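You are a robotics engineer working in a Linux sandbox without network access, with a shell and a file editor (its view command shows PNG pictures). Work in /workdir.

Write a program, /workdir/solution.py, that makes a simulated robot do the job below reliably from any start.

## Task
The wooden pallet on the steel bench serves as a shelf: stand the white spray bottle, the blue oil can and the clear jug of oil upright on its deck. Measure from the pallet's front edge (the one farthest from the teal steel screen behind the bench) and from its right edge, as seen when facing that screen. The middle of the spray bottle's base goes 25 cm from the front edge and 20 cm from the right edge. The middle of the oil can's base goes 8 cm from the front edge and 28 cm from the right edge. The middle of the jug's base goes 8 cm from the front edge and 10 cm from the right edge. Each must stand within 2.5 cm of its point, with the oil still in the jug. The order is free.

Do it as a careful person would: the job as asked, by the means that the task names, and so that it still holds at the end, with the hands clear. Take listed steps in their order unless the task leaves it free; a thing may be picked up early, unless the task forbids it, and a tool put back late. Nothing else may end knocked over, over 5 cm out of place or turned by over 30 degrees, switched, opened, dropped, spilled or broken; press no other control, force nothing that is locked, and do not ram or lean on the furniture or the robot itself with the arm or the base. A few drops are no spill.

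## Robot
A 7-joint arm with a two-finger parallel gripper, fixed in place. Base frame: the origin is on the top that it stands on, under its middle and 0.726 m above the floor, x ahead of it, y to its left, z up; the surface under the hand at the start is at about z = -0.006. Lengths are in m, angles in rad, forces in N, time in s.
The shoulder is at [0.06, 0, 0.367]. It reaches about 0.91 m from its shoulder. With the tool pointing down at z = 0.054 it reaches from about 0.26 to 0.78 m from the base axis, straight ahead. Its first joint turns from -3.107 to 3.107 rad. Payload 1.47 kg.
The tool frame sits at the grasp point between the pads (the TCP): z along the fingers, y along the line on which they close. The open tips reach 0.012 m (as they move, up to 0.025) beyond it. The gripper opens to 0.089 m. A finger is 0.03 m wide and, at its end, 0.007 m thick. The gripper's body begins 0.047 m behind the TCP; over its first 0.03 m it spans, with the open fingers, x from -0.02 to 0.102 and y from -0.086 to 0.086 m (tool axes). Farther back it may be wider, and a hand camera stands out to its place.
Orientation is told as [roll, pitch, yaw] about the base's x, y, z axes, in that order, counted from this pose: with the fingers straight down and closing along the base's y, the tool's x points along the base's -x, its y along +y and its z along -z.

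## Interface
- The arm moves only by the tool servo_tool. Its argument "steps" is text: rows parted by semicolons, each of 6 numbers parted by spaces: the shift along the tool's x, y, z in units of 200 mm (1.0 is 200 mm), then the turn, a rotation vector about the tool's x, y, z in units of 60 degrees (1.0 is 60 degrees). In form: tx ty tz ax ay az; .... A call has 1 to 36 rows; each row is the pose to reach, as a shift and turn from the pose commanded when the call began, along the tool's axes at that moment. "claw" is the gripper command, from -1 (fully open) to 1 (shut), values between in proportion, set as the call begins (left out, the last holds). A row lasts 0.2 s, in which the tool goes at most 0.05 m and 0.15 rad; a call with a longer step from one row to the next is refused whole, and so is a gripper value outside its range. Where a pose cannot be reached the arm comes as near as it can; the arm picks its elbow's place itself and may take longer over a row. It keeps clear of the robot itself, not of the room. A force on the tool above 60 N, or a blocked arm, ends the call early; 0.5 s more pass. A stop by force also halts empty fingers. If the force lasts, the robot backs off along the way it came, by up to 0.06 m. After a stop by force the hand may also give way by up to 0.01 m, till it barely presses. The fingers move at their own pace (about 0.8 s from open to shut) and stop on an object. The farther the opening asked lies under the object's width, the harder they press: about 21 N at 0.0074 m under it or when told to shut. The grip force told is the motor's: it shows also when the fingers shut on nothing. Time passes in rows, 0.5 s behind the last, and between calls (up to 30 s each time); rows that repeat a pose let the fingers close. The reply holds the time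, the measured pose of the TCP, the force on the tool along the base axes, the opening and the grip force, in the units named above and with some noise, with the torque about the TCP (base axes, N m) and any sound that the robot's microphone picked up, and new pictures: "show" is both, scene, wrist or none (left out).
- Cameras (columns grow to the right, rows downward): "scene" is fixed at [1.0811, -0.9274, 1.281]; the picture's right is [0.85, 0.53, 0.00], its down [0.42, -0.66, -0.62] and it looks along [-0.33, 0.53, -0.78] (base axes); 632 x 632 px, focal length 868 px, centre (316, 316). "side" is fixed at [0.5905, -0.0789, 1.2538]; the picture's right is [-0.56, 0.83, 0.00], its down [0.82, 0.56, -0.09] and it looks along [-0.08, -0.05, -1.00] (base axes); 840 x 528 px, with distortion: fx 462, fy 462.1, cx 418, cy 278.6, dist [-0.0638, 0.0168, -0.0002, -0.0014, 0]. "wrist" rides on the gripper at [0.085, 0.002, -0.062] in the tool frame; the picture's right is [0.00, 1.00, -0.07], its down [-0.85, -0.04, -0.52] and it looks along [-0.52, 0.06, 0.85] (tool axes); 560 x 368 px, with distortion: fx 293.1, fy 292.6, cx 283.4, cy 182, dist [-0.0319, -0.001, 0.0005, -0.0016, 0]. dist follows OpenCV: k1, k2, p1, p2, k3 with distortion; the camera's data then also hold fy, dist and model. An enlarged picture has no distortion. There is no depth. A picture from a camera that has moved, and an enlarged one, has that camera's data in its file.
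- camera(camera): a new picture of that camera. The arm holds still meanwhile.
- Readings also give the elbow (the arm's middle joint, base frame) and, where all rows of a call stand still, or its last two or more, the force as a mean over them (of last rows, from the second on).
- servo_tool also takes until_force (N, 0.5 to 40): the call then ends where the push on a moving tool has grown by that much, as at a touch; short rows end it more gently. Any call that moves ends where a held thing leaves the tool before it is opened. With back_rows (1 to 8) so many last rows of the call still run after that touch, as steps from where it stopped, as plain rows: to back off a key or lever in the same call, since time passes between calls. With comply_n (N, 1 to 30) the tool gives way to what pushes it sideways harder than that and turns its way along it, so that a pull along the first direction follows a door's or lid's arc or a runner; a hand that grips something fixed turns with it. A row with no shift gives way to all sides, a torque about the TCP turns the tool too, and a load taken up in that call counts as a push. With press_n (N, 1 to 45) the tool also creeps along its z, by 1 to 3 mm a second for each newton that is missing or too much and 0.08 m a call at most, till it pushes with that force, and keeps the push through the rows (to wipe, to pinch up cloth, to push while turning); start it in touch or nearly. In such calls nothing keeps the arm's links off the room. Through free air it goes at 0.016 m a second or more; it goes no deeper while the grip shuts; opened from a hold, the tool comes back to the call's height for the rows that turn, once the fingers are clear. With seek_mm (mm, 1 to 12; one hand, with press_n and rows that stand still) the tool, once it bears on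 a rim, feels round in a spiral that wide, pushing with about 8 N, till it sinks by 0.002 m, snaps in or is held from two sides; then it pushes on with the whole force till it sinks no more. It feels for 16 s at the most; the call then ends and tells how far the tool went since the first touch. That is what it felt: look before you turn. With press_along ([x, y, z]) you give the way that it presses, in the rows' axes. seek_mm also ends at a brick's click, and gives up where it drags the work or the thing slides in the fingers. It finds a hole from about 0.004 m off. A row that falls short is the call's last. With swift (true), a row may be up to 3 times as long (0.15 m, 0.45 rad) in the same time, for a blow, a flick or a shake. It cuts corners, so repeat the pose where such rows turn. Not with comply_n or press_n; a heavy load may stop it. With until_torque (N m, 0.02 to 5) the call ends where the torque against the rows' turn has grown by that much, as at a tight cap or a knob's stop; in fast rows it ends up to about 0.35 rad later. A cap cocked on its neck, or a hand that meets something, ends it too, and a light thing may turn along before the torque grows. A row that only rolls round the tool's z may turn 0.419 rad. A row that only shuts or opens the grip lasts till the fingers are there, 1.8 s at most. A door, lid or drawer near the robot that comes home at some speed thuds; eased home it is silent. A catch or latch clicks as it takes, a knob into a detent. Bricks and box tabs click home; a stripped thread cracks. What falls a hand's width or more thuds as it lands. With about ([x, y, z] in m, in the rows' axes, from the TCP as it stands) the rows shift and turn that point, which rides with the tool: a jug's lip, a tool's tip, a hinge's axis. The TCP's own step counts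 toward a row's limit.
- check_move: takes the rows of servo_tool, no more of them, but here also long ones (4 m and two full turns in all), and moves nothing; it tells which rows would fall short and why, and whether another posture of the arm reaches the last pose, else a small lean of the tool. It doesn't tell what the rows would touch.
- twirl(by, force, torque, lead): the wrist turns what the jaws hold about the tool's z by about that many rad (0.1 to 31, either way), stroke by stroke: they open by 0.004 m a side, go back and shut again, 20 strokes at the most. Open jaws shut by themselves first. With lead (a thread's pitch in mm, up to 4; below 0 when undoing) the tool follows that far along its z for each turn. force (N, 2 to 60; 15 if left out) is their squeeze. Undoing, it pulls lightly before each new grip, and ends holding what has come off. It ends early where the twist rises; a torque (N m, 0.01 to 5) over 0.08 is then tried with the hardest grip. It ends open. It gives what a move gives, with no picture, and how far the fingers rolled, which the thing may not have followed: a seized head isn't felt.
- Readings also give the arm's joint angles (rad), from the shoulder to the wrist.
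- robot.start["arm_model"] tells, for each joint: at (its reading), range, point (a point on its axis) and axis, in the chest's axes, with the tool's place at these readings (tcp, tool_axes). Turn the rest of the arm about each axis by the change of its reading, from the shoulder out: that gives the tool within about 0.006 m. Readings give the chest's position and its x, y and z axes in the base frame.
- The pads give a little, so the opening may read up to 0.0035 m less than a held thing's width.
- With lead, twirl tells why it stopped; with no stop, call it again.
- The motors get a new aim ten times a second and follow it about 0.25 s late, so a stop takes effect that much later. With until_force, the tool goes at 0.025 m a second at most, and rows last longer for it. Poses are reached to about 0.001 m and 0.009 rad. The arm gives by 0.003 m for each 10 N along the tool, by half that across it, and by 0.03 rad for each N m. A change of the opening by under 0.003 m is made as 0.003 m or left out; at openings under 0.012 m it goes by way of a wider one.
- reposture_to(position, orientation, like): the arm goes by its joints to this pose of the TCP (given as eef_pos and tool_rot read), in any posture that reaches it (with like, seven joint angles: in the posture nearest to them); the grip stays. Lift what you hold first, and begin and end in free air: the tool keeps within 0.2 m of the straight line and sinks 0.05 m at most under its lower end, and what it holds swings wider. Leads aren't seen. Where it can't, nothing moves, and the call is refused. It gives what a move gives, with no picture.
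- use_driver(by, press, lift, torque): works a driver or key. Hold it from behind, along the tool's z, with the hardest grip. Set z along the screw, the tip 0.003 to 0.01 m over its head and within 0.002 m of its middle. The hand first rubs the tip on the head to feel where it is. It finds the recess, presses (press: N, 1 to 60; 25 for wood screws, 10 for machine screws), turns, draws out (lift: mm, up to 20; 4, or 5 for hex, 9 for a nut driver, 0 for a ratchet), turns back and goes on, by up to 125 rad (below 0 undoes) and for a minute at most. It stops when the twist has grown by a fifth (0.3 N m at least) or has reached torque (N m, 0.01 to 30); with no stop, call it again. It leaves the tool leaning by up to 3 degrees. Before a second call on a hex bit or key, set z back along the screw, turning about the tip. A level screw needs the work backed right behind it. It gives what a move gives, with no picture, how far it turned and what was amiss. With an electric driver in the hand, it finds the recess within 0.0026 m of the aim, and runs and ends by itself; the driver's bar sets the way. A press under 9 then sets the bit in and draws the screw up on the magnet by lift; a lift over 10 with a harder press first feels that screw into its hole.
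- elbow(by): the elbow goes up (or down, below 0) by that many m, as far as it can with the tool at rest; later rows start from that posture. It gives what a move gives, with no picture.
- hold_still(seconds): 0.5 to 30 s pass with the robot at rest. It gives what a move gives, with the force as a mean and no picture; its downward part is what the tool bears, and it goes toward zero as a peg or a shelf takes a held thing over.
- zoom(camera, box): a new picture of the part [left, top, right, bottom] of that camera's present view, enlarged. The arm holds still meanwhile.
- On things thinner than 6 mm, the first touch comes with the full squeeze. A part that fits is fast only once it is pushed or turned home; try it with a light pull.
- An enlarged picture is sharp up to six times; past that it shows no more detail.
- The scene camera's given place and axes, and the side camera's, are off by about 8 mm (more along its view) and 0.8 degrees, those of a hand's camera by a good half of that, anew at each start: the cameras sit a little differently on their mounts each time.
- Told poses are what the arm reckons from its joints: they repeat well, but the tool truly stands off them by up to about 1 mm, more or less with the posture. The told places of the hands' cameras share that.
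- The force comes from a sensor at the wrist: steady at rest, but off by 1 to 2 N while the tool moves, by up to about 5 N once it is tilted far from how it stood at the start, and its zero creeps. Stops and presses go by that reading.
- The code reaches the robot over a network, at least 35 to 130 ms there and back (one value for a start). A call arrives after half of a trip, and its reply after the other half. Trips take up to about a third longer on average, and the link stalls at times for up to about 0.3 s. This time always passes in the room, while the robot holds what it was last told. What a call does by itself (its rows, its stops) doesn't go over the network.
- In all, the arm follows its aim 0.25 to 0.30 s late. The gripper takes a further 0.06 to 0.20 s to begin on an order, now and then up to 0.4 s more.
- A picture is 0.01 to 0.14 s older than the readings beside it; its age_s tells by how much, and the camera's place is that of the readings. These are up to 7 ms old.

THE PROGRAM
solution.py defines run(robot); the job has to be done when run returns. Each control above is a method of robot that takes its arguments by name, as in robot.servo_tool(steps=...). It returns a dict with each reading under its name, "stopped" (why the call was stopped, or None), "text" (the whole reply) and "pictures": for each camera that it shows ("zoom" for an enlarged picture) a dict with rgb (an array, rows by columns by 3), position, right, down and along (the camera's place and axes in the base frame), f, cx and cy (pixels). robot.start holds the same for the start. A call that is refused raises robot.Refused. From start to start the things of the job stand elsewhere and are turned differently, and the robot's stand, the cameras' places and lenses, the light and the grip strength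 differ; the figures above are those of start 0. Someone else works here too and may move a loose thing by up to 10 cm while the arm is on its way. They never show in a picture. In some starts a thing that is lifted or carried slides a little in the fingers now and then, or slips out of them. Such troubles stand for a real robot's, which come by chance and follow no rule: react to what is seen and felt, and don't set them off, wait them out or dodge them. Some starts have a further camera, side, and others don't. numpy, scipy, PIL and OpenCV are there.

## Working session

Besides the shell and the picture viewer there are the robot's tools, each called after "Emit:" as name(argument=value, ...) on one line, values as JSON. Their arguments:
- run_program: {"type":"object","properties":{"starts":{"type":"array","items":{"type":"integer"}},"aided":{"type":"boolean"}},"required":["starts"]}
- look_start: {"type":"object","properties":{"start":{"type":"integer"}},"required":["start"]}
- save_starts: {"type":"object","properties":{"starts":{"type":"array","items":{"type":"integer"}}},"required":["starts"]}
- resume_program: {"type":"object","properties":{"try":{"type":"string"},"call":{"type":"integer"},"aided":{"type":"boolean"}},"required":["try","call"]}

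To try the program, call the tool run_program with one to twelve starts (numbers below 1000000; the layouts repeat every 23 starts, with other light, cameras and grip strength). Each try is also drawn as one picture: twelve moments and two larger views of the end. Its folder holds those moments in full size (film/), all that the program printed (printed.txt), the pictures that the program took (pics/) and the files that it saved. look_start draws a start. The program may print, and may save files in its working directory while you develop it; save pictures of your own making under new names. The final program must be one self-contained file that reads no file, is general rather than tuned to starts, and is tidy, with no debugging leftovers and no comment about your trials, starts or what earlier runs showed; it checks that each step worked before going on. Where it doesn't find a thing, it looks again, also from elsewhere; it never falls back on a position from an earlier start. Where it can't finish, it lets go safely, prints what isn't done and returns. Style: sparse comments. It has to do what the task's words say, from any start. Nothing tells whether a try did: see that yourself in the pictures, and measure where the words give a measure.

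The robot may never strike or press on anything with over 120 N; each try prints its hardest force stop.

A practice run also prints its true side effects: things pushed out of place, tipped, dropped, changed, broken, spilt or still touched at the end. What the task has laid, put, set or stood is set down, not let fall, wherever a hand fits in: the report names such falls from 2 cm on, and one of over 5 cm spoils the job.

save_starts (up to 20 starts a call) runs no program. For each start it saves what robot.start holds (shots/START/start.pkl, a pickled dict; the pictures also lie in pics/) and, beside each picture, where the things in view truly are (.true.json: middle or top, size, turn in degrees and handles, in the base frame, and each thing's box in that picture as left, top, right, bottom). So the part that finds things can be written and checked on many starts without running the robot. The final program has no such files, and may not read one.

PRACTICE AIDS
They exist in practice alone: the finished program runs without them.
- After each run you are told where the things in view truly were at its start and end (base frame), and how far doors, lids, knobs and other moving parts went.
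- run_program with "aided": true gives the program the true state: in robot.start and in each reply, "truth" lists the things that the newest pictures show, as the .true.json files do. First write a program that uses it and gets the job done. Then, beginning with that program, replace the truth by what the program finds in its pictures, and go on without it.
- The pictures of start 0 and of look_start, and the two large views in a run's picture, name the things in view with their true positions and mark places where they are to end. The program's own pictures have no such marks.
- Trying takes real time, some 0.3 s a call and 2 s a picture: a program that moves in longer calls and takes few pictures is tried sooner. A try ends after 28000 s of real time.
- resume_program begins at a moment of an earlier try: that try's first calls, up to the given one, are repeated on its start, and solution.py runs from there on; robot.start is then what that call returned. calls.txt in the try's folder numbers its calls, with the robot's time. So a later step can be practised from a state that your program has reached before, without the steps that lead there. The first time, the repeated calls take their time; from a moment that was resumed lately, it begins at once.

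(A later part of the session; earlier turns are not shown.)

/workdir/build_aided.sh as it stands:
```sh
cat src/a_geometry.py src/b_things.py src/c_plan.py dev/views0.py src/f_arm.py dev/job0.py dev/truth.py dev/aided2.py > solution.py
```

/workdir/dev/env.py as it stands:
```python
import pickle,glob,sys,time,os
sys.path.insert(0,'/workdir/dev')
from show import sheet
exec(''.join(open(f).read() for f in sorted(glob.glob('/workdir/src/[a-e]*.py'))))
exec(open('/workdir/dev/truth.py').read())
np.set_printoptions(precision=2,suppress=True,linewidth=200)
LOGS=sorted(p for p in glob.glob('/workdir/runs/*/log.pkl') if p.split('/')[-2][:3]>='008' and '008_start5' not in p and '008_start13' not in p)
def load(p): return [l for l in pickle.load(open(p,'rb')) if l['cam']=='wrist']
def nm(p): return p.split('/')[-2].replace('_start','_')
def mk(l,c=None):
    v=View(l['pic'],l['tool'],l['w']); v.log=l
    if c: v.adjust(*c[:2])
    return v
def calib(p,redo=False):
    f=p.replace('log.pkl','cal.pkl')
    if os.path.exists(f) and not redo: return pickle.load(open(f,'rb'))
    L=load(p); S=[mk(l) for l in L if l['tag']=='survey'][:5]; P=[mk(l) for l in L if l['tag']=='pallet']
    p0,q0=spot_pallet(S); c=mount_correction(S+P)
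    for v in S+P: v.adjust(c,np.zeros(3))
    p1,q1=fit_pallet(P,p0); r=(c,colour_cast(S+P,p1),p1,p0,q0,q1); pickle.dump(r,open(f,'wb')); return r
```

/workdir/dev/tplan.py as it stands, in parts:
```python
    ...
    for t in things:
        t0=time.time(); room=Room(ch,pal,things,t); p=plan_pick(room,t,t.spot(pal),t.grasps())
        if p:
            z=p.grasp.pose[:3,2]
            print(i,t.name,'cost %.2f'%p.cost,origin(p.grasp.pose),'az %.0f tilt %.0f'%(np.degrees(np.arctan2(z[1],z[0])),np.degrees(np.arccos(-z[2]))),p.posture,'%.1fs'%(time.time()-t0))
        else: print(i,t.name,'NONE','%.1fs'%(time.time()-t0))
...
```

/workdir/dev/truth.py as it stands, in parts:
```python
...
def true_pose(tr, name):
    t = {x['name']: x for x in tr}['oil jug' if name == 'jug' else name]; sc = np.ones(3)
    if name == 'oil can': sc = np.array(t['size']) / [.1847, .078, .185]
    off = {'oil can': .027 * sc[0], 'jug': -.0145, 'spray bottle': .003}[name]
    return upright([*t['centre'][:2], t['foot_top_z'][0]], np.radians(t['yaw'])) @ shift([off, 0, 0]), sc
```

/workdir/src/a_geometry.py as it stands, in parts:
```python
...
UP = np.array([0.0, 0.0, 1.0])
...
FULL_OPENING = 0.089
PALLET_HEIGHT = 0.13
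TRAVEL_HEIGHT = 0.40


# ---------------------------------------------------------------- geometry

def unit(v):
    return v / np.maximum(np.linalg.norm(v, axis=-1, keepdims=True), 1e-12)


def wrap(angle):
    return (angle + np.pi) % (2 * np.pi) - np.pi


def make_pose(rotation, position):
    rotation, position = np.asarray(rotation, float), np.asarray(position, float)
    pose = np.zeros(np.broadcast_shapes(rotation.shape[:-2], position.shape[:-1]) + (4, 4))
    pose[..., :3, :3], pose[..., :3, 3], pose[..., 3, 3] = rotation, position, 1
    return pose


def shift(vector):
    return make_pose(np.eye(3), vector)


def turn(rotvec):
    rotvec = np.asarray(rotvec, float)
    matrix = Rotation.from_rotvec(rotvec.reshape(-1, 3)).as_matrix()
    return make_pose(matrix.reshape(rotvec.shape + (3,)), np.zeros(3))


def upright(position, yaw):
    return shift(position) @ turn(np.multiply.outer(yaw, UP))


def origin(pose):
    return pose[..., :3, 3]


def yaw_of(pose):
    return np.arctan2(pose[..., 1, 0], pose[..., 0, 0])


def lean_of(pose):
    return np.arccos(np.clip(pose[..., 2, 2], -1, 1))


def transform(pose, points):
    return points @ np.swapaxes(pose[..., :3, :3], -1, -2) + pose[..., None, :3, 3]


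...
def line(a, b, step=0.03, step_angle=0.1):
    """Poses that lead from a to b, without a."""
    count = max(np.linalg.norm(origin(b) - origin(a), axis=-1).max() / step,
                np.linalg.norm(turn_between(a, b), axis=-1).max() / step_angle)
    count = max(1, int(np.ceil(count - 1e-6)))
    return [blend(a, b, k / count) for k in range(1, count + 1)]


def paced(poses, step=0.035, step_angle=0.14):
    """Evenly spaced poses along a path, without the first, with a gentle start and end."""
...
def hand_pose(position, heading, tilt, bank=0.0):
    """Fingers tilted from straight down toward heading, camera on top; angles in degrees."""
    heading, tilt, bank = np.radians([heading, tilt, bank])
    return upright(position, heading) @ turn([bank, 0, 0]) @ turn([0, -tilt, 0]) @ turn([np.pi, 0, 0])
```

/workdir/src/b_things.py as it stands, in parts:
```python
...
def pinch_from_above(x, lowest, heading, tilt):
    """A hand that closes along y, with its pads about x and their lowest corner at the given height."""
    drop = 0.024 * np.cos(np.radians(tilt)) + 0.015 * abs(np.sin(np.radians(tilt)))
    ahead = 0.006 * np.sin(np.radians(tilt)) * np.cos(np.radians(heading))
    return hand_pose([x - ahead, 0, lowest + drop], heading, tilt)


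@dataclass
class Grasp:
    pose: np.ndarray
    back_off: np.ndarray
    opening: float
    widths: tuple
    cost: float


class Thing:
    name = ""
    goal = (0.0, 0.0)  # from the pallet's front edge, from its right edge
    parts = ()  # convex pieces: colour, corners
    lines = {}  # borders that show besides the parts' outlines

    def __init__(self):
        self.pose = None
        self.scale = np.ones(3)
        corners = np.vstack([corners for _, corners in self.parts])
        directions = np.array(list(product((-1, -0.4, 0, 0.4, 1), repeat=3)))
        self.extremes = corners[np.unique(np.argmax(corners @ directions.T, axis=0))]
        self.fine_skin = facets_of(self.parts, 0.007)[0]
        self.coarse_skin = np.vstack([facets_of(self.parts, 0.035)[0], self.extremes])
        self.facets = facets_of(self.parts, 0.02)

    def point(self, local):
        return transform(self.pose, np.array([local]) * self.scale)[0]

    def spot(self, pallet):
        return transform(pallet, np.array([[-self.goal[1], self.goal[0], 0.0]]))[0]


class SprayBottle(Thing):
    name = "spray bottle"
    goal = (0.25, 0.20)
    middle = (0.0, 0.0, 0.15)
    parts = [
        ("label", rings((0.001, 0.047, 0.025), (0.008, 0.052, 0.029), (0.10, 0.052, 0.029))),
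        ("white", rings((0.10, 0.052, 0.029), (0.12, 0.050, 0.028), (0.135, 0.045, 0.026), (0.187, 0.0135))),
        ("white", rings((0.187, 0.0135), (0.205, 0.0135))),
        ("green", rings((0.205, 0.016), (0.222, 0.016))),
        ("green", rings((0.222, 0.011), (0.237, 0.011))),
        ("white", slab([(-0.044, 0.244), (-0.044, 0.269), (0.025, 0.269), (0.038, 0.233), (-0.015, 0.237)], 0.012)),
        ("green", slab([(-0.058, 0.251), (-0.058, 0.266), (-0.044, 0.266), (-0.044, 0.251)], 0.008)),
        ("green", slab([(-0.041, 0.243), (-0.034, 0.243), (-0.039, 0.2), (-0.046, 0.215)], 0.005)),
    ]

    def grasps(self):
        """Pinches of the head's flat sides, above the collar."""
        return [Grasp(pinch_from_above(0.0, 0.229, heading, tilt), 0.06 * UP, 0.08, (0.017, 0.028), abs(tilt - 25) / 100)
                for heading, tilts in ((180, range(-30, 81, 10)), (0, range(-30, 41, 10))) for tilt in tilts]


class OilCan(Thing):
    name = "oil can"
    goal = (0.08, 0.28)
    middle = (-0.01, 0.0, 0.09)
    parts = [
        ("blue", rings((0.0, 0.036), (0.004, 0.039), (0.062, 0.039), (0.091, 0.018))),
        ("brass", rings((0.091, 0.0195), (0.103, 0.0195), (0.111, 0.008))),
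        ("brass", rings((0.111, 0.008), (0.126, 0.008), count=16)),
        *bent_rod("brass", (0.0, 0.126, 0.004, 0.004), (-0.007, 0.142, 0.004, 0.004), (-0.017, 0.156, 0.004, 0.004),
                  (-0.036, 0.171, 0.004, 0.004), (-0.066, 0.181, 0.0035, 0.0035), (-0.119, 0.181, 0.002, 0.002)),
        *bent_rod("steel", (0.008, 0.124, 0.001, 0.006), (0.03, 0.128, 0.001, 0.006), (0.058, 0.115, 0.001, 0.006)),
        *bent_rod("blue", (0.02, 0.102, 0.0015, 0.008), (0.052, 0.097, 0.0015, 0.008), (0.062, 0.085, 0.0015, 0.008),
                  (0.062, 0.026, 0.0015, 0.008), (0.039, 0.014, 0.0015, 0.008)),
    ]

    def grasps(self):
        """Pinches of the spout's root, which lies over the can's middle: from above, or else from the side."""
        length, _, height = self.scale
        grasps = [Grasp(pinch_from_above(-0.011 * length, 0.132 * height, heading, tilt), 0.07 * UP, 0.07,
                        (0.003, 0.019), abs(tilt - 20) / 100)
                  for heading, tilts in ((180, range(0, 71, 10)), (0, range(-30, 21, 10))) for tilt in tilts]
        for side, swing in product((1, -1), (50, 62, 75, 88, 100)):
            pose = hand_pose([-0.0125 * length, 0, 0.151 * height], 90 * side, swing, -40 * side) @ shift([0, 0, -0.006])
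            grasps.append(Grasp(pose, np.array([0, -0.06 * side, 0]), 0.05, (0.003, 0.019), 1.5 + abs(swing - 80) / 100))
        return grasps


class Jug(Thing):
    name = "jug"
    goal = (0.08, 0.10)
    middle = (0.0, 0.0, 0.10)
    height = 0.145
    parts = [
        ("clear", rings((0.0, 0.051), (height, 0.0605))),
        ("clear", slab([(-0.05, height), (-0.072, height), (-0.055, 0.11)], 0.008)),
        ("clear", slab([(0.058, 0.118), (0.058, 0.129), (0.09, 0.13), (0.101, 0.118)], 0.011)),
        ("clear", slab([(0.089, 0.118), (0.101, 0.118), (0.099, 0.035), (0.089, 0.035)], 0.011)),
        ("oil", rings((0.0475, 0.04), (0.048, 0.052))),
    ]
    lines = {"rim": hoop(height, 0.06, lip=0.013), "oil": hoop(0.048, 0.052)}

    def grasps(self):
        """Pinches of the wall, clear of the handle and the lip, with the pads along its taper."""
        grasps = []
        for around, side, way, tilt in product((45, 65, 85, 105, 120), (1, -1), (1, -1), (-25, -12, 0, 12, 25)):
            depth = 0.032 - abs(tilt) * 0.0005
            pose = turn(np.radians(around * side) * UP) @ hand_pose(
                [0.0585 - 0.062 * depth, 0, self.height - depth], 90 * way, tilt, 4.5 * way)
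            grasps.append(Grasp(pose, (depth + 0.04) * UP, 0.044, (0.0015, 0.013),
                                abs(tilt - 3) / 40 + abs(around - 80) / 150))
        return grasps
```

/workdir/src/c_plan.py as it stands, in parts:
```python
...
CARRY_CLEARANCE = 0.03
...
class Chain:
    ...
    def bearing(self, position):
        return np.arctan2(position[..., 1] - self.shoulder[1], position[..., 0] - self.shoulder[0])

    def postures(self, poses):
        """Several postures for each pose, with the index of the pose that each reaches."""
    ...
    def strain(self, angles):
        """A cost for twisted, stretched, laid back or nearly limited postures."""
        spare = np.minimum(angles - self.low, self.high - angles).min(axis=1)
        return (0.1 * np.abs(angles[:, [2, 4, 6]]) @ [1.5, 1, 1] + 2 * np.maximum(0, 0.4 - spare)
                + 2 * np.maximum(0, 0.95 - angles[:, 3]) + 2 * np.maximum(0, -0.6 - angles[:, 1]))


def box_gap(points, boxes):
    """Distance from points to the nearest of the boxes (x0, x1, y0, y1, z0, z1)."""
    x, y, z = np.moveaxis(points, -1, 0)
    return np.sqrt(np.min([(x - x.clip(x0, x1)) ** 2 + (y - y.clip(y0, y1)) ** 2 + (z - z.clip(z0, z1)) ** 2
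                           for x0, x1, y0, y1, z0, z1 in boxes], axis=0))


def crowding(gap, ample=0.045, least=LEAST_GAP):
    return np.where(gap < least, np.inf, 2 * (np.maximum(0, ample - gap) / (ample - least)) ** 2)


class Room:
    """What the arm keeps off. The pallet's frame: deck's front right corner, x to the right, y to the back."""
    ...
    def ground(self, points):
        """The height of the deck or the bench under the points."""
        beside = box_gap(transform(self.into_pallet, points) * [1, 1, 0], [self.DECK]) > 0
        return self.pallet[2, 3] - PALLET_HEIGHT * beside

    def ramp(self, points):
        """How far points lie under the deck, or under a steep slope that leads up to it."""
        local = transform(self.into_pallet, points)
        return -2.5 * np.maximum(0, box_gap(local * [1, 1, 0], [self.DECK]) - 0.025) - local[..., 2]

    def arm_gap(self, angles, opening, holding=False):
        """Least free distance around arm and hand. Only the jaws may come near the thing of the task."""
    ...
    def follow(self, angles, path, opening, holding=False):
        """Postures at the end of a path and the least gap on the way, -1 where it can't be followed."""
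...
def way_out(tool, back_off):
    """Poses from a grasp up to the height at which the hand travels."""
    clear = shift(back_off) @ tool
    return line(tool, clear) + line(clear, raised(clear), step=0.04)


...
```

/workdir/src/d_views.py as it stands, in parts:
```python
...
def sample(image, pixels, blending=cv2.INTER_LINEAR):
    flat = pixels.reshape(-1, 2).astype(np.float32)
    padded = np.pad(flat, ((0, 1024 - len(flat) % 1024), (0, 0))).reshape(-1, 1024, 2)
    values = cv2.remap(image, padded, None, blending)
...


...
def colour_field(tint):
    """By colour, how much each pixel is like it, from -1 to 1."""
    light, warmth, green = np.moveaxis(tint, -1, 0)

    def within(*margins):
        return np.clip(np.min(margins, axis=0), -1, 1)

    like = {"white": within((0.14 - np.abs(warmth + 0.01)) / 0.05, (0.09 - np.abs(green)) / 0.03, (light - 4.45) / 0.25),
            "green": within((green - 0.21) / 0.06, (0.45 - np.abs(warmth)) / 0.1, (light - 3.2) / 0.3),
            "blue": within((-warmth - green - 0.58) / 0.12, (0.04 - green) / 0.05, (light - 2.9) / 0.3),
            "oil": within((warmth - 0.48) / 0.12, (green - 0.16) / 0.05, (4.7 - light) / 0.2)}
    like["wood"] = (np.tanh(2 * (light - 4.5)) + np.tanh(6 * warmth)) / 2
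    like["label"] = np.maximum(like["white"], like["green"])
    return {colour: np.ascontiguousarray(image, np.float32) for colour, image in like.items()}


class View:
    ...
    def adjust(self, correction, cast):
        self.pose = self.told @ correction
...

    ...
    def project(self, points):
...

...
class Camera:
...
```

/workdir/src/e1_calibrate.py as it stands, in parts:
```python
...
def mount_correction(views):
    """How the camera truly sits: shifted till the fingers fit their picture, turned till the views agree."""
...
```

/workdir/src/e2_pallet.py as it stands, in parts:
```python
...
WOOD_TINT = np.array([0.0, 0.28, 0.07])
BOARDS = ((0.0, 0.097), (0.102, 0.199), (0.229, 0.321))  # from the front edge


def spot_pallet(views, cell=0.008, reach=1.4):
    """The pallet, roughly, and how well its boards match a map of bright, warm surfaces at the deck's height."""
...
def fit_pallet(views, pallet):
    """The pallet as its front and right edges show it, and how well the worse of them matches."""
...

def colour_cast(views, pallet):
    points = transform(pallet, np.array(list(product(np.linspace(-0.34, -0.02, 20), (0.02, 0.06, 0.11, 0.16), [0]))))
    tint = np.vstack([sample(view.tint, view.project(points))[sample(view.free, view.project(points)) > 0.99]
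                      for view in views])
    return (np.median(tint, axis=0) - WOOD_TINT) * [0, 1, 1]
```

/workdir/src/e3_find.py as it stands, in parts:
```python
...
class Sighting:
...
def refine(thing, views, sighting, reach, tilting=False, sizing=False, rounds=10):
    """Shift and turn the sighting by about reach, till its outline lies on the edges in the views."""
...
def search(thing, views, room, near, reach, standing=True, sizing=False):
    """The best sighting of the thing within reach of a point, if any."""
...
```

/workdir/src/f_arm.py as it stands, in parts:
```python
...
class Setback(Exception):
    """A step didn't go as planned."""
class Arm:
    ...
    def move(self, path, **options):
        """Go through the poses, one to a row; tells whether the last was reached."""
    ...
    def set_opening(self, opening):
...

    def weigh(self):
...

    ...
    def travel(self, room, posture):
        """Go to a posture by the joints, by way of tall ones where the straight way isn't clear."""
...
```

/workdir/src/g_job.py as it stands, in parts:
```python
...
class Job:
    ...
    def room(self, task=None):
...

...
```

```bash
cd /workdir && export OMP_NUM_THREADS=1 && cp -r src /tmp/src_bak1 && python3 - <<'E'
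s=open('src/d_views.py').read()
s=s.replace('within((0.14 - np.abs(warmth + 0.01)) / 0.05, (0.09 - np.abs(green)) / 0.03, (light - 4.45) / 0.25)','within((0.16 - np.abs(warmth + 0.03)) / 0.05, (0.11 - np.abs(green)) / 0.03, (light - 4.4) / 0.25)')
open('src/d_views.py','w').write(s)
s=open('src/e2_pallet.py').read()
s=s.replace('''def colour_cast(views, pallet):
''','''def colour_cast(views, pallet):
    """Half of the wood's departure from its usual tint is put down to the camera and the light."""
''').replace('- WOOD_TINT) * [0, 1, 1]','- WOOD_TINT) * [0, 0.5, 0.5]').replace('BOARDS = ((0.0, 0.097), (0.102, 0.199), (0.229, 0.321))  # from the front edge\n','')
open('src/e2_pallet.py','w').write(s)
s=open('src/a_geometry.py').read()
s=s.replace('PALLET_HEIGHT = 0.13\nTRAVEL_HEIGHT = 0.40\n','TRAVEL_HEIGHT = 0.40\nPALLET_HEIGHT = 0.13\nBOARDS = ((0.0, 0.097), (0.102, 0.199), (0.229, 0.321))  # from the pallet\'s front edge\n')
open('src/a_geometry.py','w').write(s)

s=open('src/b_things.py').read()
s=s.replace('''        """Pinches of the head's flat sides, above the collar."""
        return [Grasp(pinch_from_above(0.0, 0.229, heading, tilt), 0.06 * UP, 0.08, (0.017, 0.028), abs(tilt - 25) / 100)
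                for heading, tilts in ((180, range(-30, 81, 10)), (0, range(-30, 41, 10))) for tilt in tilts]
''','''        """Pinches of the head's flat sides or, to stand the bottle up, of its collar."""
        grasps = [Grasp(pinch_from_above(0.0, 0.229, heading, tilt), 0.06 * UP, 0.08, (0.017, 0.028), abs(tilt - 25) / 100)
                  for heading, tilts in ((180, range(-30, 81, 10)), (0, range(-30, 41, 10))) for tilt in tilts]
        if self.fallen():
            for side, heading, tilt, roll in product((1, -1), (85, 100, 120, 140), (55, 70, 85), (0, np.pi)):
                pose = hand_pose([0, 0, 0.193 + 0.0002 * tilt], heading * side, tilt) @ upright(-0.011 * UP, roll)
                grasps.append(Grasp(pose, -0.06 * pose[:3, 2], 0.045, (0.022, 0.04), abs(heading - 100) / 100))
        return grasps
''').replace('''    def spot(self, pallet):''','''    def fallen(self):
        return lean_of(self.pose) > 0.1

    def spot(self, pallet):''')
open('src/b_things.py','w').write(s)

s=open('src/c_plan.py').read()
s=s.replace('''    def ramp(self, points):''','''    def bears(self, points):
        """Whether a thing would stand firmly at these points: well on a board, or on the bench before the pallet."""
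        x, y, _ = transform(self.into_pallet, points).T
        on_board = np.any([(near + 0.025 < y) & (y < far - 0.025) for near, far in BOARDS], axis=0) & (x < -0.05)
        return on_board | (-0.32 < y) & (y < -0.075)

    def ramp(self, points):''')
i=s.index('@dataclass\nclass Carry')
s=s[:i]+'''@dataclass
class Carry:
    cost: float
    choice: int
    across: list
    down: np.ndarray


def best_carry(room, thing, angles, grasps, batches):
    """The cheapest of these ways that is clear and can be followed.

    A batch holds, for each of its ways: the grasp's number, the cost so far, a guess of the whole cost,
    the thing's poses on the way, and its pose at the end.
    """
    chain, opening = room.chain, max(grasp.opening for grasp in grasps)
    best = None
    for choice, cost, guess, stations, ends in batches:
        if best and best.cost < guess.min() + 0.5:
            break
        held = np.array([grasps[k].pose for k in choice])
        across, down = [station @ held for station in stations], ends @ held
        path = line(thing.pose @ held, across[0], step=0.05) + across + line(across[-1], down, step=0.05)
        final, gap = room.follow(angles[choice], path, opening, True)
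        clear = ends @ shift([grasps[k].back_off for k in choice]) @ held
        gap = np.minimum(gap, room.follow(final, line(down, clear), opening, True)[1])
        cost = cost + chain.strain(final) + crowding(gap)
        live = np.flatnonzero(np.isfinite(cost))
        if not len(live):
            continue
        swept = transform(np.array(stations)[:, live], thing.coarse_skin * thing.scale)
        column_gap = np.linalg.norm(swept[..., :2] - chain.shoulder[:2], axis=-1) - 0.07
        # Where the thing already stands close to something, it only has to get away from it.
        leeway = np.maximum(0, 0.02 - 0.3 * np.linalg.norm(swept - swept[0], axis=-1))
        cost[live] += crowding((np.minimum(room.gap(swept, True), column_gap) + leeway).min(axis=(0, 2)), least=0.015)
        k = np.argmin(cost)
        if cost[k] < (best.cost if best else np.inf):
            best = Carry(cost[k], choice[k], [poses[k] for poses in across], down[k])
    return best


def ways_to_spot(room, thing, grasps, costs):
    """Batches of ways that take the thing, upright and low, to its point on the pallet."""
    chain, opening = room.chain, max(grasp.opening for grasp in grasps)
    start, target, skin = origin(thing.pose), thing.spot(room.pallet), thing.coarse_skin * thing.scale

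    def moved(position, spin):
        return upright(position, spin) @ shift(-start) @ thing.pose

    choice, extra = (a.ravel() for a in np.meshgrid(np.arange(len(grasps)), np.radians(np.arange(-180, 181, 15))))
    spin = wrap(chain.bearing(target) - chain.bearing(start)) + extra
    ends = moved(target, spin)
    index, final = chain.postures(ends @ np.array([grasp.pose for grasp in grasps])[choice])
    end_cost = np.full(len(choice), np.inf)
    if len(index):
        np.minimum.at(end_cost, index, chain.strain(final) + crowding(room.arm_gap(final, opening, True)))
    base_cost = costs[choice] + 0.15 * np.abs(extra) + crowding(room.gap(transform(ends, skin), True).min(1))

    routes = np.array(list(product((0.008 - PALLET_HEIGHT, 0, 0.035, 0.08, 0.17), (0, 0.07, -0.07, 0.16, -0.16))))
    route_cost = 6 * (routes[:, 0] - routes[0, 0]) + 2 * np.abs(routes[:, 1])
    guess = (base_cost + end_cost)[:, None] + route_cost
    ranked = np.argsort(guess, axis=None)[:min(1500, np.isfinite(guess).sum())]
    sideways = np.cross(UP, target - start) / max(0.2, np.linalg.norm(target - start))
    for first in range(0, len(ranked), 100):
        end, route = np.unravel_index(ranked[first:first + 100], guess.shape)
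        count = int(max(3, np.linalg.norm(target - start) / 0.03, np.abs(spin[end]).max() / 0.15))
        stations = []
        for share in np.linspace(0, 1, count + 1):
            position = start + (target - start) * share + np.outer(routes[route, 1], sideways) * np.sin(np.pi * share)
            position[:, 2] = room.pallet[2, 3] + CARRY_CLEARANCE
            station = moved(position, spin[end] * share)
            level = np.maximum(routes[route, 0], room.ramp(transform(station, skin)).max(1) + CARRY_CLEARANCE)
            stations.append(shift(np.outer(level, UP)) @ station)
        yield choice[end], base_cost[end] + route_cost[route], guess[end, route], stations, ends[end]


def ways_to_stand(room, thing, grasps, costs):
    """Batches of ways that stand a fallen thing up near where it lies, with its foot trailing on the ground."""
    random = np.random.default_rng(0)
    start, skin = origin(thing.pose), thing.coarse_skin * thing.scale
    righting = unit(np.cross(thing.pose[:3, 2], UP)) * lean_of(thing.pose)
    belly, lowest = thing.point(0.4 * np.array(thing.middle)), transform(thing.pose, skin)[:, 2].min()
    for spread in np.linspace(0.015, 0.12, 12):
        spots = belly + spread * random.standard_normal((2000, 3))
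        spots[:, 2] = room.ground(spots)
        spots = spots[room.bears(spots) & (np.abs(spots[:, 2] - lowest) < PALLET_HEIGHT / 2)][:200]
        if not len(spots):
            continue
        choice, spin = random.integers(len(grasps), size=len(spots)), random.uniform(-np.pi, np.pi, len(spots))
        stations = []
        for share in np.linspace(0, 1, 21):
            station = upright(start + (spots - start) * share, spin * share) @ turn(righting * share) @ shift(-start)
            level = lowest + (spots[:, 2] - lowest) * share + 0.012 * share ** 2
            rise = level - transform(station @ thing.pose, skin)[..., 2].min(1)
            stations.append(shift(np.outer(rise, UP)) @ station @ thing.pose)
        deck_gap = box_gap(transform(room.into_pallet @ np.array(stations), skin), [room.DECK])
        fouling = np.maximum(0, np.minimum(deck_gap[0] + 0.002, 0.015) - deck_gap).max(axis=2).mean(axis=0)
        remoteness = np.abs(np.linalg.norm((spots - room.chain.shoulder)[:, :2], axis=1) - 0.5)
        cost = (costs[choice] + 10 * np.linalg.norm((spots - belly)[:, :2], axis=1) + 0.3 * np.abs(spin)
                + 800 * fouling + 15 * np.maximum(0, remoteness - 0.22))
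        yield choice, cost, cost + 40 * spread, stations, make_pose(stations[-1][:, :3, :3], spots)


def plan_carry(room, thing, angles, grasps, costs):
    ways = ways_to_stand if thing.fallen() else ways_to_spot
    return best_carry(room, thing, angles, grasps, ways(room, thing, grasps, costs))


@dataclass
class Pick:
    cost: float
    grasp: Grasp
    posture: np.ndarray  # at the height of travel, over the grasp


def plan_pick(room, thing, grasps):
    """The best of these grasps with which the thing can also be carried."""
    chain = room.chain
    tools = thing.pose @ np.array([grasp.pose for grasp in grasps])
    back_offs = np.array([grasp.back_off for grasp in grasps]) @ thing.pose[:3, :3].T
    openings = np.array([grasp.opening for grasp in grasps])
    index, angles = chain.postures(tools)
    costs = np.array([grasp.cost for grasp in grasps])[index] + chain.strain(angles)
    above = angles.copy()
    for opening in set(openings[index]):
        group = np.flatnonzero(openings[index] == opening)
        tool = tools[index[group]]
        above[group], gap = room.follow(angles[group], [tool] + way_out(tool, back_offs[index[group]]), opening)
        costs[group] += crowding(gap) + 0.3 * chain.strain(above[group])
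    ranked = np.argsort(costs)[:np.isfinite(costs).sum()]
    ranked = [k for n, k in enumerate(ranked) if np.sum(index[ranked[:n]] == index[k]) < 2][:60]
    carry = ranked and plan_carry(room, thing, angles[ranked], [grasps[k] for k in index[ranked]], costs[ranked])
    if not carry:
        return None
    k = ranked[carry.choice]
    return Pick(carry.cost, grasps[index[k]], above[k])
'''
open('src/c_plan.py','w').write(s)
s=open('dev/tplan.py').read().replace("plan_pick(room,t,t.spot(pal),t.grasps())","plan_pick(room,t,t.grasps())").replace("""print(i,t.name,'cost %.2f'%p.cost,origin(p.grasp.pose),'az %.0f tilt %.0f'%(np.degrees(np.arctan2(z[1],z[0])),np.degrees(np.arccos(-z[2]))),p.posture,'%.1fs'%(time.time()-t0))""","""print(i,t.name[:3],'%.2f'%p.cost,'az%4.0f t%3.0f'%(np.degrees(np.arctan2(z[1],z[0])),np.degrees(np.arccos(-z[2]))),'%.1fs'%(time.time()-t0),end=' | ' if t.name!='jug' else '\\n')""")
open('dev/tplan.py','w').write(s)
E
cat > dev/tconf.py <<'E'
exec(open('/workdir/dev/env.py').read())
TH=(SprayBottle(),OilCan(),Jug()); rng=np.random.default_rng(1)
for p in LOGS:
    L=load(p); c=calib(p,True); room=Room(None,c[2]); out=[]
    for t in TH:
        o=''
        for tag in('above','pre','at'):
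            for l in [l for l in L if l['tag']==tag+' '+t.name][:1]:
                v=mk(l,c); P,sc=true_pose(l['truth'],t.name)
                q=refine(t,[v],Sighting(P,sc),.0015,rounds=5).quality; a=rng.uniform(0,7)
                q2=refine(t,[v],Sighting(shift(np.array([np.cos(a),np.sin(a),0])*.03)@P,sc),.0015,rounds=5).quality
                o+=' %.2f/%.2f'%(q,q2)
        out.append(o)
    print('%-8s'%nm(p),' |'.join(out),flush=True)
E
(python3 dev/tplan.py > /tmp/a.txt 2>&1 & (python3 dev/tconf.py; python3 dev/tfind.py survey) > /tmp/b.txt 2>&1; wait); cat /tmp/a.txt; echo; cat /tmp/b.txt
```

```text
0 spr 0.22 az 180 t 20 2.5s | 0 oil 2.35 az  71 t 69 0.6s | 0 jug 1.00 az  25 t 13 3.0s
1 spr 0.30 az 180 t 20 2.6s | 1 oil can NONE 0.1s
1 jug 1.10 az  25 t 13 2.9s
2 spr 2.70 az  -0 t 40 2.4s | 2 oil 2.39 az  80 t 79 1.1s | 2 jug 0.40 az -95 t  5 3.4s
3 spr 0.18 az 180 t 30 2.7s | 3 oil 2.52 az  62 t 61 0.6s | 3 jug 1.30 az  95 t  5 6.1s
4 spr 0.67 az 180 t 50 2.0s | 4 oil 2.50 az 180 t 50 2.2s | 4 jug 1.69 az  -5 t 25 3.0s
5 spr 1.33 az   0 t 30 1.9s | 5 oil 1.20 az  -0 t 20 1.3s | 5 jug 1.59 az  15 t 25 2.7s
6 spr 1.44 az 180 t 70 2.7s | 6 oil 2.85 az  62 t 61 2.7s | 6 jug 1.02 az  25 t 13 4.1s
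7 spr 2.30 az 180 t 60 2.9s | 7 oil 2.60 az  62 t 61 2.1s | 7 jug 0.85 az -95 t  5 3.4s
8 spr 0.78 az 180 t 30 2.3s | 8 oil 0.81 az 180 t 20 2.0s | 8 jug 0.31 az -95 t  5 2.9s
9 spr 0.56 az 180 t 50 2.7s | 9 oil 2.51 az  62 t 61 0.6s | 9 jug 1.05 az  75 t  5 3.5s
10 spr 0.86 az 180 t 40 2.5s | 10 oil 2.50 az  62 t 61 0.5s | 10 jug 0.51 az  95 t  5 3.6s
11 spr 2.31 az  -0 t 40 3.3s | 11 oil 1.02 az  -0 t 20 2.2s | 11 jug 1.23 az  25 t 13 3.0s
12 spr 0.25 az 180 t 40 2.0s | 12 oil 2.50 az  62 t 61 0.7s | 12 jug 0.40 az  95 t  5 2.7s
13 spr 0.56 az 180 t 20 1.6s | 13 oil 2.78 az  62 t 61 0.5s | 13 jug 0.28 az  95 t  5 2.5s
14 spr 0.15 az 180 t 30 2.2s | 14 oil 2.50 az  62 t 61 0.5s | 14 jug 0.27 az -95 t  5 3.0s
15 spr 0.65 az 180 t 40 2.3s | 15 oil 2.47 az  62 t 61 0.6s | 15 jug 1.24 az   5 t 13 3.3s
16 spr 0.84 az 180 t 30 2.4s | 16 oil 2.48 az  62 t 61 0.8s | 16 jug 0.60 az  95 t  5 3.0s
17 spr 1.05 az-180 t 30 1.3s | 17 oil 4.34 az  90 t  0 3.4s | 17 jug 0.91 az  95 t  5 3.2s
18 spr 1.19 az 180 t 40 2.2s | 18 oil 1.47 az 180 t 40 2.1s | 18 jug 0.96 az  25 t 13 2.6s
19 spr 0.15 az 180 t 20 1.9s | 19 oil 2.41 az  71 t 69 0.6s | 19 jug 0.29 az  95 t  5 2.9s
20 spr 0.61 az 180 t 50 2.0s | 20 oil 2.42 az  62 t 61 0.7s | 20 jug 0.99 az  25 t 13 3.6s
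21 spr 0.43 az 180 t 40 1.9s | 21 oil 2.03 az  80 t 79 0.8s | 21 jug 1.72 az  15 t 25 3.4s
22 spr 0.82 az 180 t 30 2.9s | 22 oil 2.56 az  62 t 61 0.6s | 22 jug 0.52 az  95 t  5 3.0s

008_4     1.10/0.33 1.32/0.26 0.99/0.15 | 0.92/0.07 0.62/0.23 0.77/0.16 | 0.81/0.09 0.45/0.03 0.41/0.17
009_0     1.23/0.45 1.27/0.15 0.92/0.19 | 0.21/-0.05 0.58/0.06 0.59/0.08 | 0.85/0.17 0.36/0.12 0.45/0.04
009_13    1.22/0.22 1.35/0.14 0.87/0.15 | 0.72/0.13 0.54/0.06 0.54/0.26 | 0.48/0.07 0.47/0.04 0.62/0.29
009_5     1.05/0.14 1.06/0.12 0.66/0.15 | 0.85/0.04 0.86/0.09 0.66/0.12 | 0.82/0.06 0.66/0.07 0.65/0.26
009_6     1.26/0.53 1.25/0.20 0.97/0.51 | 0.82/-0.02 0.56/0.13 0.44/0.03 | 0.54/0.05 0.52/0.09 0.52/0.11
010_107   1.17/0.22 1.15/0.07 0.91/0.17 | 0.80/0.01 0.54/0.14 0.59/0.09 | 0.77/0.09 0.39/0.05 0.47/0.03
010_17    1.37/0.59 0.75/0.15 0.58/0.14 | 0.84/0.17 0.72/0.11 0.58/0.12 | 0.48/0.13 0.53/0.01 0.48/0.12
010_208   1.14/0.14 1.12/0.08 0.84/0.07 | | 0.77/0.05 0.42/0.07 0.45/0.04
010_309   1.40/0.62 1.50/0.71 1.17/0.25 | | 0.72/0.10 0.60/0.10 0.50/0.13
010_410   1.25/0.13 1.29/0.10 0.93/0.05 | 0.35/0.01 0.61/0.03 0.54/0.08 | 0.55/0.13 0.42/0.12 0.61/0.03
010_511   1.13/0.11 1.08/0.26 1.00/0.24 | 0.87/0.13 0.88/0.05 0.70/0.12 | 0.91/0.10 0.33/0.09 0.46/0.13
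010_612   1.26/0.15 1.35/0.19 0.97/0.21 | 0.80/0.03 0.63/0.02 0.57/0.14 | 0.62/0.15 0.37/0.08 0.48/0.03
010_713   1.36/0.46 1.21/0.16 0.82/0.11 | | 0.69/0.15 0.42/0.04 0.52/0.17
008_4      -3    2    0° s  0   0 q0.90 |    3    2   -1° s -5  -4 q0.71 | -772  281   66° s  0   0 q0.12 BAD 4.6s
009_0      -1    0    0° s  0   0 q0.99 |   -2   -2    2° s  7   5 q0.52 |    1   -0    6° s  0   0 q0.46 5.6s
009_13     -1    0    1° s  0   0 q0.82 |    1    1    1° s  2  -5 q0.67 |    1   -2 -106° s  0   0 q0.50 BAD 5.7s
009_5      -1   -0   -0° s  0   0 q0.89 |    2    2   -0° s -2   1 q0.60 |    3    0    1° s  0   0 q0.41 5.4s
009_6      -0   -0    1° s  0   0 q1.01 |    1    0   -0° s  3   6 q0.67 |    1    2   -6° s  0   0 q0.39 5.7s
010_107    -3    0    1° s  0   0 q0.88 |    1    3   -1° s -2   0 q0.56 |    0    1   -2° s  0   0 q0.46 5.5s
010_17      2   -1    1° s  0   0 q0.57 |   -0    1   -1° s  6  -5 q0.63 |    0    5   -4° s  0   0 q0.55 5.0s
010_208    -3    1    2° s  0   0 q0.91 |    3   -1   -1° s -5  -4 q0.44 |    0   -1    0° s  0   0 q0.43 5.6s
010_309    -1    1    1° s  0   0 q0.95 |   -1    2   -3° s -5  -5 q0.46 |   -0    0    1° s  0   0 q0.59 5.9s
010_410    -1   -1    0° s  0   0 q0.88 |   -1   -1    2° s  4   1 q0.62 |    1    0   -1° s  0   0 q0.61 5.8s
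010_511    -2    1   -0° s  0   0 q0.99 |    4    1   -0° s -2   1 q0.62 |   -1   -1 -135° s  0   0 q0.30 BAD 6.0s
010_612    -2   -0    0° s  0   0 q0.94 |   -0    3    2° s -4   4 q0.52 |    1    3   -0° s  0   0 q0.54 5.5s
010_713    -3   -1    1° s  0   0 q0.95 |   -3   -0    1° s  7   5 q0.52 |    0   -2    3° s  0   0 q0.50 6.4s
```

```bash
cd /workdir && export OMP_NUM_THREADS=1 && cat >> src/e3_find.py <<'E'


def search_any_way_up(thing, views, room, near, reach, sizing=False):
    """A credible sighting of the thing, if any: upright, unless a fallen one fits clearly better."""
    best = search(thing, views, room, near, reach, sizing=sizing)
    fallen = search(thing, views, room, near, reach, standing=False) if thing.may_lie else None
    if fallen and lean_of(fallen.pose) > FALLEN_LEAN and (not best or fallen.quality > best.quality + 0.06):
        best = fallen
    return best if best and best.quality > thing.least_quality else None


def has_moved(thing, view, room, must_show=False):
    if view.free.shape and sample(view.free, view.project(transform(thing.pose, thing.coarse_skin))).mean() < 0.3:
        if not must_show:
            return False
    here = refine(thing, [view], Sighting(thing.pose, thing.scale), 0.0015, rounds=5)
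    if must_show and here.quality < 0.22:
        return True
    if thing.fallen():
        return False
    found = search(thing, [view], room, origin(thing.pose), 0.15)
    return bool(found and found.quality > max(thing.least_quality, here.quality + 0.12)
                and np.linalg.norm(origin(found.pose) - origin(thing.pose)) > 0.008)
E
python3 - <<'E'
s=open('src/e3_find.py').read()
s=s.replace('''    if view.free.shape and sample(view.free, view.project(transform(thing.pose, thing.coarse_skin))).mean() < 0.3:
        if not must_show:
            return False
''','''    in_view = sample(view.free, view.project(transform(thing.pose, thing.coarse_skin))).mean() > 0.3
    if not (in_view or must_show):
        return False
''')
open('src/e3_find.py','w').write(s)
s=open('src/b_things.py').read()
s=s.replace("lean_of(self.pose) > 0.1\n","lean_of(self.pose) > FALLEN_LEAN\n")
s=s.replace('''    lines = {}  # borders that show besides the parts' outlines
''','''    lines = {}  # borders that show besides the parts' outlines
    middle = (0.0, 0.0, 0.0)
    least_quality = 0.0  # of a credible sighting
    may_lie = True
''').replace('''    middle = (0.0, 0.0, 0.15)
''','''    middle = (0.0, 0.0, 0.15)
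    least_quality = 0.38
''').replace('''    middle = (-0.01, 0.0, 0.09)
''','''    middle = (-0.01, 0.0, 0.09)
    least_quality = 0.33
''').replace('''    middle = (0.0, 0.0, 0.10)
''','''    middle = (0.0, 0.0, 0.10)
    least_quality = 0.27
    may_lie = False
''').replace('''        self.scale = np.ones(3)
        corners''','''        self.scale = np.ones(3)
        self.measured = False
        self.tries = 0
        corners''').replace('''        return transform(pallet, np.array([[-self.goal[1], self.goal[0], 0.0]]))[0]
''','''        return transform(pallet, np.array([[-self.goal[1], self.goal[0], 0.0]]))[0]

    def miss(self, pallet):
        """How far it stands from its point."""
        if self.pose is None or self.fallen():
            return np.inf
        return np.linalg.norm(origin(self.pose) - self.spot(pallet))
''')
open('src/b_things.py','w').write(s)
s=open('src/a_geometry.py').read()
s=s.replace('TRAVEL_HEIGHT = 0.40\n','TRAVEL_HEIGHT = 0.40\nFALLEN_LEAN = 0.1\n')
open('src/a_geometry.py','w').write(s)
E
cat > src/g_job.py <<'E'


# ---------------------------------------------------------------- the job

SURVEY_POSTURE = np.array([0, -0.35, 0, 1.8, 0, 1.1, 0])
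SURVEY_BEARINGS = ((-1.4, -0.7, 0.0, 0.7, 1.4), (-2.4, -1.75, -1.05, -0.35, 0.35, 1.05, 1.75))
GOOD_ENOUGH = (0.012, 0.012, 0.015, 0.018, 0.018, 0.018, 0.022)  # by the number of tries made
MOST_TRIES = len(GOOD_ENOUGH) - 1


class Job:
    def __init__(self, robot):
        self.robot = robot
        self.arm = Arm(robot)
        self.camera = Camera(robot, self.arm)
        self.things = [SprayBottle(), OilCan(), Jug()]
        self.pallet = None
        self.failed_grasps = []

    def room(self, task=None):
        return Room(self.arm.chain, self.pallet, self.things, task)

    def survey(self, bearings):
        return [self.camera.view() for bearing in sorted(bearings, reverse=bool(self.arm.tool[1, 3] > 0))
                if self.arm.travel(self.room(), SURVEY_POSTURE + bearing * np.eye(7)[0])]

    def look_at(self, point, size, side, roll=0, nearest=0.25):
        """A view of the point from above, leaning to the side and rolled by about these degrees, if there is one."""
        chain, room = self.arm.chain, self.room()
        distances = nearest + np.array([0, 0.05, 0.1, 0.17, 0.25])
        distance, back, lean = np.array(list(product(distances, range(-40, 61, 12), (1, 0.6)))).T
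        poses = (upright(point, chain.bearing(point)) @ turn(np.outer(np.radians(side) * lean, [1, 0, 0]))
                 @ turn(np.outer(np.radians(back), [0, -1, 0])) @ turn(np.radians(roll - 90) * UP)
                 @ shift(np.outer(distance, UP)) @ turn([np.pi, 0, 0]) @ np.linalg.inv(self.camera.mount))
        costs = 5 * distance + np.abs(back - 8) / 60 - 2 * lean
        high = poses[:, 2, 3] > TRAVEL_HEIGHT - 0.06
        index, angles = chain.postures(poses[high])
        if len(index):
            costs = costs[high][index] + chain.strain(angles) + crowding(room.arm_gap(angles, self.arm.opening))
            for k in np.argsort(costs)[:np.isfinite(costs).sum():20][:4]:
                if self.arm.travel(room, angles[k]):
                    return [self.camera.view(size / distance[high][index[k]])]
        return []

    def find_pallet(self):
        """Find the pallet and true up the camera; gives the views taken for it."""
        wide = []
        for bearings in SURVEY_BEARINGS:
            wide += self.survey(bearings)
            rough, quality = spot_pallet(wide)
            if quality < 0.25:
                continue
            corner = origin(rough @ shift([-0.1, 0.1, 0]))
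            close = [view for side in (20, 0, -20) for view in self.look_at(corner, 0.2, side, roll=2.5 * side)]
            if len(close) < 2:
                continue
            camera = self.camera
            camera.correction = mount_correction(wide + close)
            for view in wide + close:
                view.adjust(camera.correction, camera.cast)
            pallet, quality = fit_pallet(close, rough)
            if quality > 0.9:
                self.pallet, camera.cast = pallet, colour_cast(wide + close, pallet)
                for view in wide + close:
                    view.adjust(camera.correction, camera.cast)
                return wide
        raise Setback("the pallet wasn't found")

    def sweep(self):
        """Wide views of the bench before the pallet, and of the deck's front."""
        points = transform(self.pallet, np.array([(x, -0.12, -0.05) for x in (0.25, 0.0, -0.25, -0.5)]))
        return [view for point in points for view in self.look_at(point, 1.0, 0, nearest=0.45)]

    def sight(self, thing, views, near, reach, sizing=False):
        sighting = views and search_any_way_up(thing, views, self.room(thing), near, reach, sizing)
        if sighting:
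            thing.pose, thing.scale = sighting.pose, sighting.scale
        return bool(sighting)

    def measure_at(self, thing, point):
        """Measure the thing in two close views, which are taken anew till they are aimed at it."""
        for _ in range(3):
            size = 0.17 if thing.fallen() else 0.14
            views = self.look_at(point, size, 20) + self.look_at(point, size, -20)
            if not self.sight(thing, views, point, 0.25, sizing=True):
                return False
            if np.linalg.norm(thing.point(thing.middle) - point) < 0.05:
                break
            point = thing.point(thing.middle)
        return True

    def measure(self, thing):
        """Look for the thing where it was last, then round about there, then everywhere."""
        def found_in(views, near, reach):
            return self.sight(thing, views, near, reach) and self.measure_at(thing, thing.point(thing.middle))

        def found_nearby(point):
            return self.measure_at(thing, point) or found_in(
                [view for side in (-12, 12) for view in self.look_at(point, 1.0, side, 3 * side, 0.45)], point, 0.5)

        everywhere = (self.arm.chain.shoulder, 1.2)
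        thing.measured = (thing.pose is not None and found_nearby(thing.point(thing.middle))
                          or found_in(self.sweep(), *everywhere)
                          or found_in(self.survey(SURVEY_BEARINGS[thing.tries % 2]), *everywhere))
        if not thing.measured:
            thing.pose = None
            thing.tries += 3
            raise Setback("it wasn't found")

    def watch(self, task=None):
        """Make sure that what is in view still stands where it was measured."""
        view = self.camera.view()
        for thing in self.things:
            if thing.pose is not None and has_moved(thing, view, self.room(thing), must_show=thing is task):
                thing.measured = False
                raise Setback(f"the {thing.name} isn't where it was")

    def approach(self, thing, pick):
        """Bring the open jaws round the thing and plan the carry from there, or else draw back."""
        arm, grasp = self.arm, pick.grasp
        if not arm.travel(self.room(), pick.posture):
            raise Setback("there is no clear way to it")
        self.watch()
        before = thing.pose @ shift(grasp.back_off) @ grasp.pose
        if not arm.move(line(arm.aim, before)):
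            raise Setback("the hand didn't get near it")
        self.watch(thing)
        arm.set_opening(grasp.opening)
        try:
            if not arm.move(line(arm.aim, thing.pose @ grasp.pose, step=0.01), until_force=7):
                raise Setback("the hand met something")
            self.watch(thing)
            carry = plan_carry(self.room(thing), thing, arm.angles[None], [grasp], np.zeros(1))
            if not carry:
                raise Setback("it can't be carried from this posture")
            return carry
        except Setback:
            arm.move(line(arm.aim, before, step=0.012))
            raise

    def carry(self, thing, grasp, carry):
        """Grip the thing and set it down at the carry's end or, if the way is barred, where it was."""
        arm = self.arm
        start, empty = arm.aim, arm.weigh()

        def load():
            weight = arm.weigh() - empty
            if arm.opening < grasp.widths[0] or weight < 1:
                raise Setback("it left the hand")
            return weight

        arm.set_opening(0)
        if not grasp.widths[0] < arm.opening < grasp.widths[1]:
            raise Setback(f"the jaws shut to {arm.opening:.3f} m")
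        path = paced([start, *carry.across])
        arrived = arm.move(path, until_force=25) if thing.fallen() else arm.move(path)
        if not arrived and arm.opening > grasp.widths[0] and arm.grip > 5:
            stop = np.argmin(np.linalg.norm(np.array(path) - arm.tool, axis=(1, 2)))
            arm.move(paced([arm.aim, *path[stop:0:-1], shift(0.005 * UP) @ start], step=0.015), until_force=15)
            raise Setback("the way was barred")
        loaded = empty + load()
        for _ in range(4):
            height = arm.tool[2, 3]
            arm.move(line(arm.aim, shift(-0.02 * UP) @ carry.down, step=0.005), until_force=8)
            if arm.weigh() < loaded - 1 or height - arm.tool[2, 3] < 0.003:
                break

    def let_go(self, thing, grasp):
        arm = self.arm
        held = arm.tool @ np.linalg.inv(grasp.pose)
        if lean_of(held) < 3 * FALLEN_LEAN:
            thing.pose = upright([*origin(held)[:2], self.room().ground(origin(held)[None])[0]], yaw_of(held))
        arm.set_opening(grasp.opening)
        arm.move(line(arm.aim, shift(held[:3, :3] @ grasp.back_off) @ arm.aim, step=0.012))

    def plan(self, thing):
        grasps = thing.grasps()
        for grasp, failed in product(grasps, self.failed_grasps):
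            grasp.cost += 0.7 * np.allclose(grasp.pose, failed.pose, atol=0.02)
        return plan_pick(self.room(thing), thing, grasps)

    def handle(self, thing, pick):
        thing.tries += 1
        try:
            carry = self.approach(thing, pick)
            try:
                self.carry(thing, pick.grasp, carry)
            finally:
                self.let_go(thing, pick.grasp)
        except Setback:
            self.failed_grasps.append(pick.grasp)
            for other in self.things:
                other.measured = False
            raise
        finally:
            thing.measured = False
            self.arm.rise(self.room())
            self.arm.set_opening(FULL_OPENING)

    def in_place(self, thing):
        return thing.measured and thing.miss(self.pallet) < GOOD_ENOUGH[min(thing.tries, MOST_TRIES)]
E
```

```text
(no output)
```

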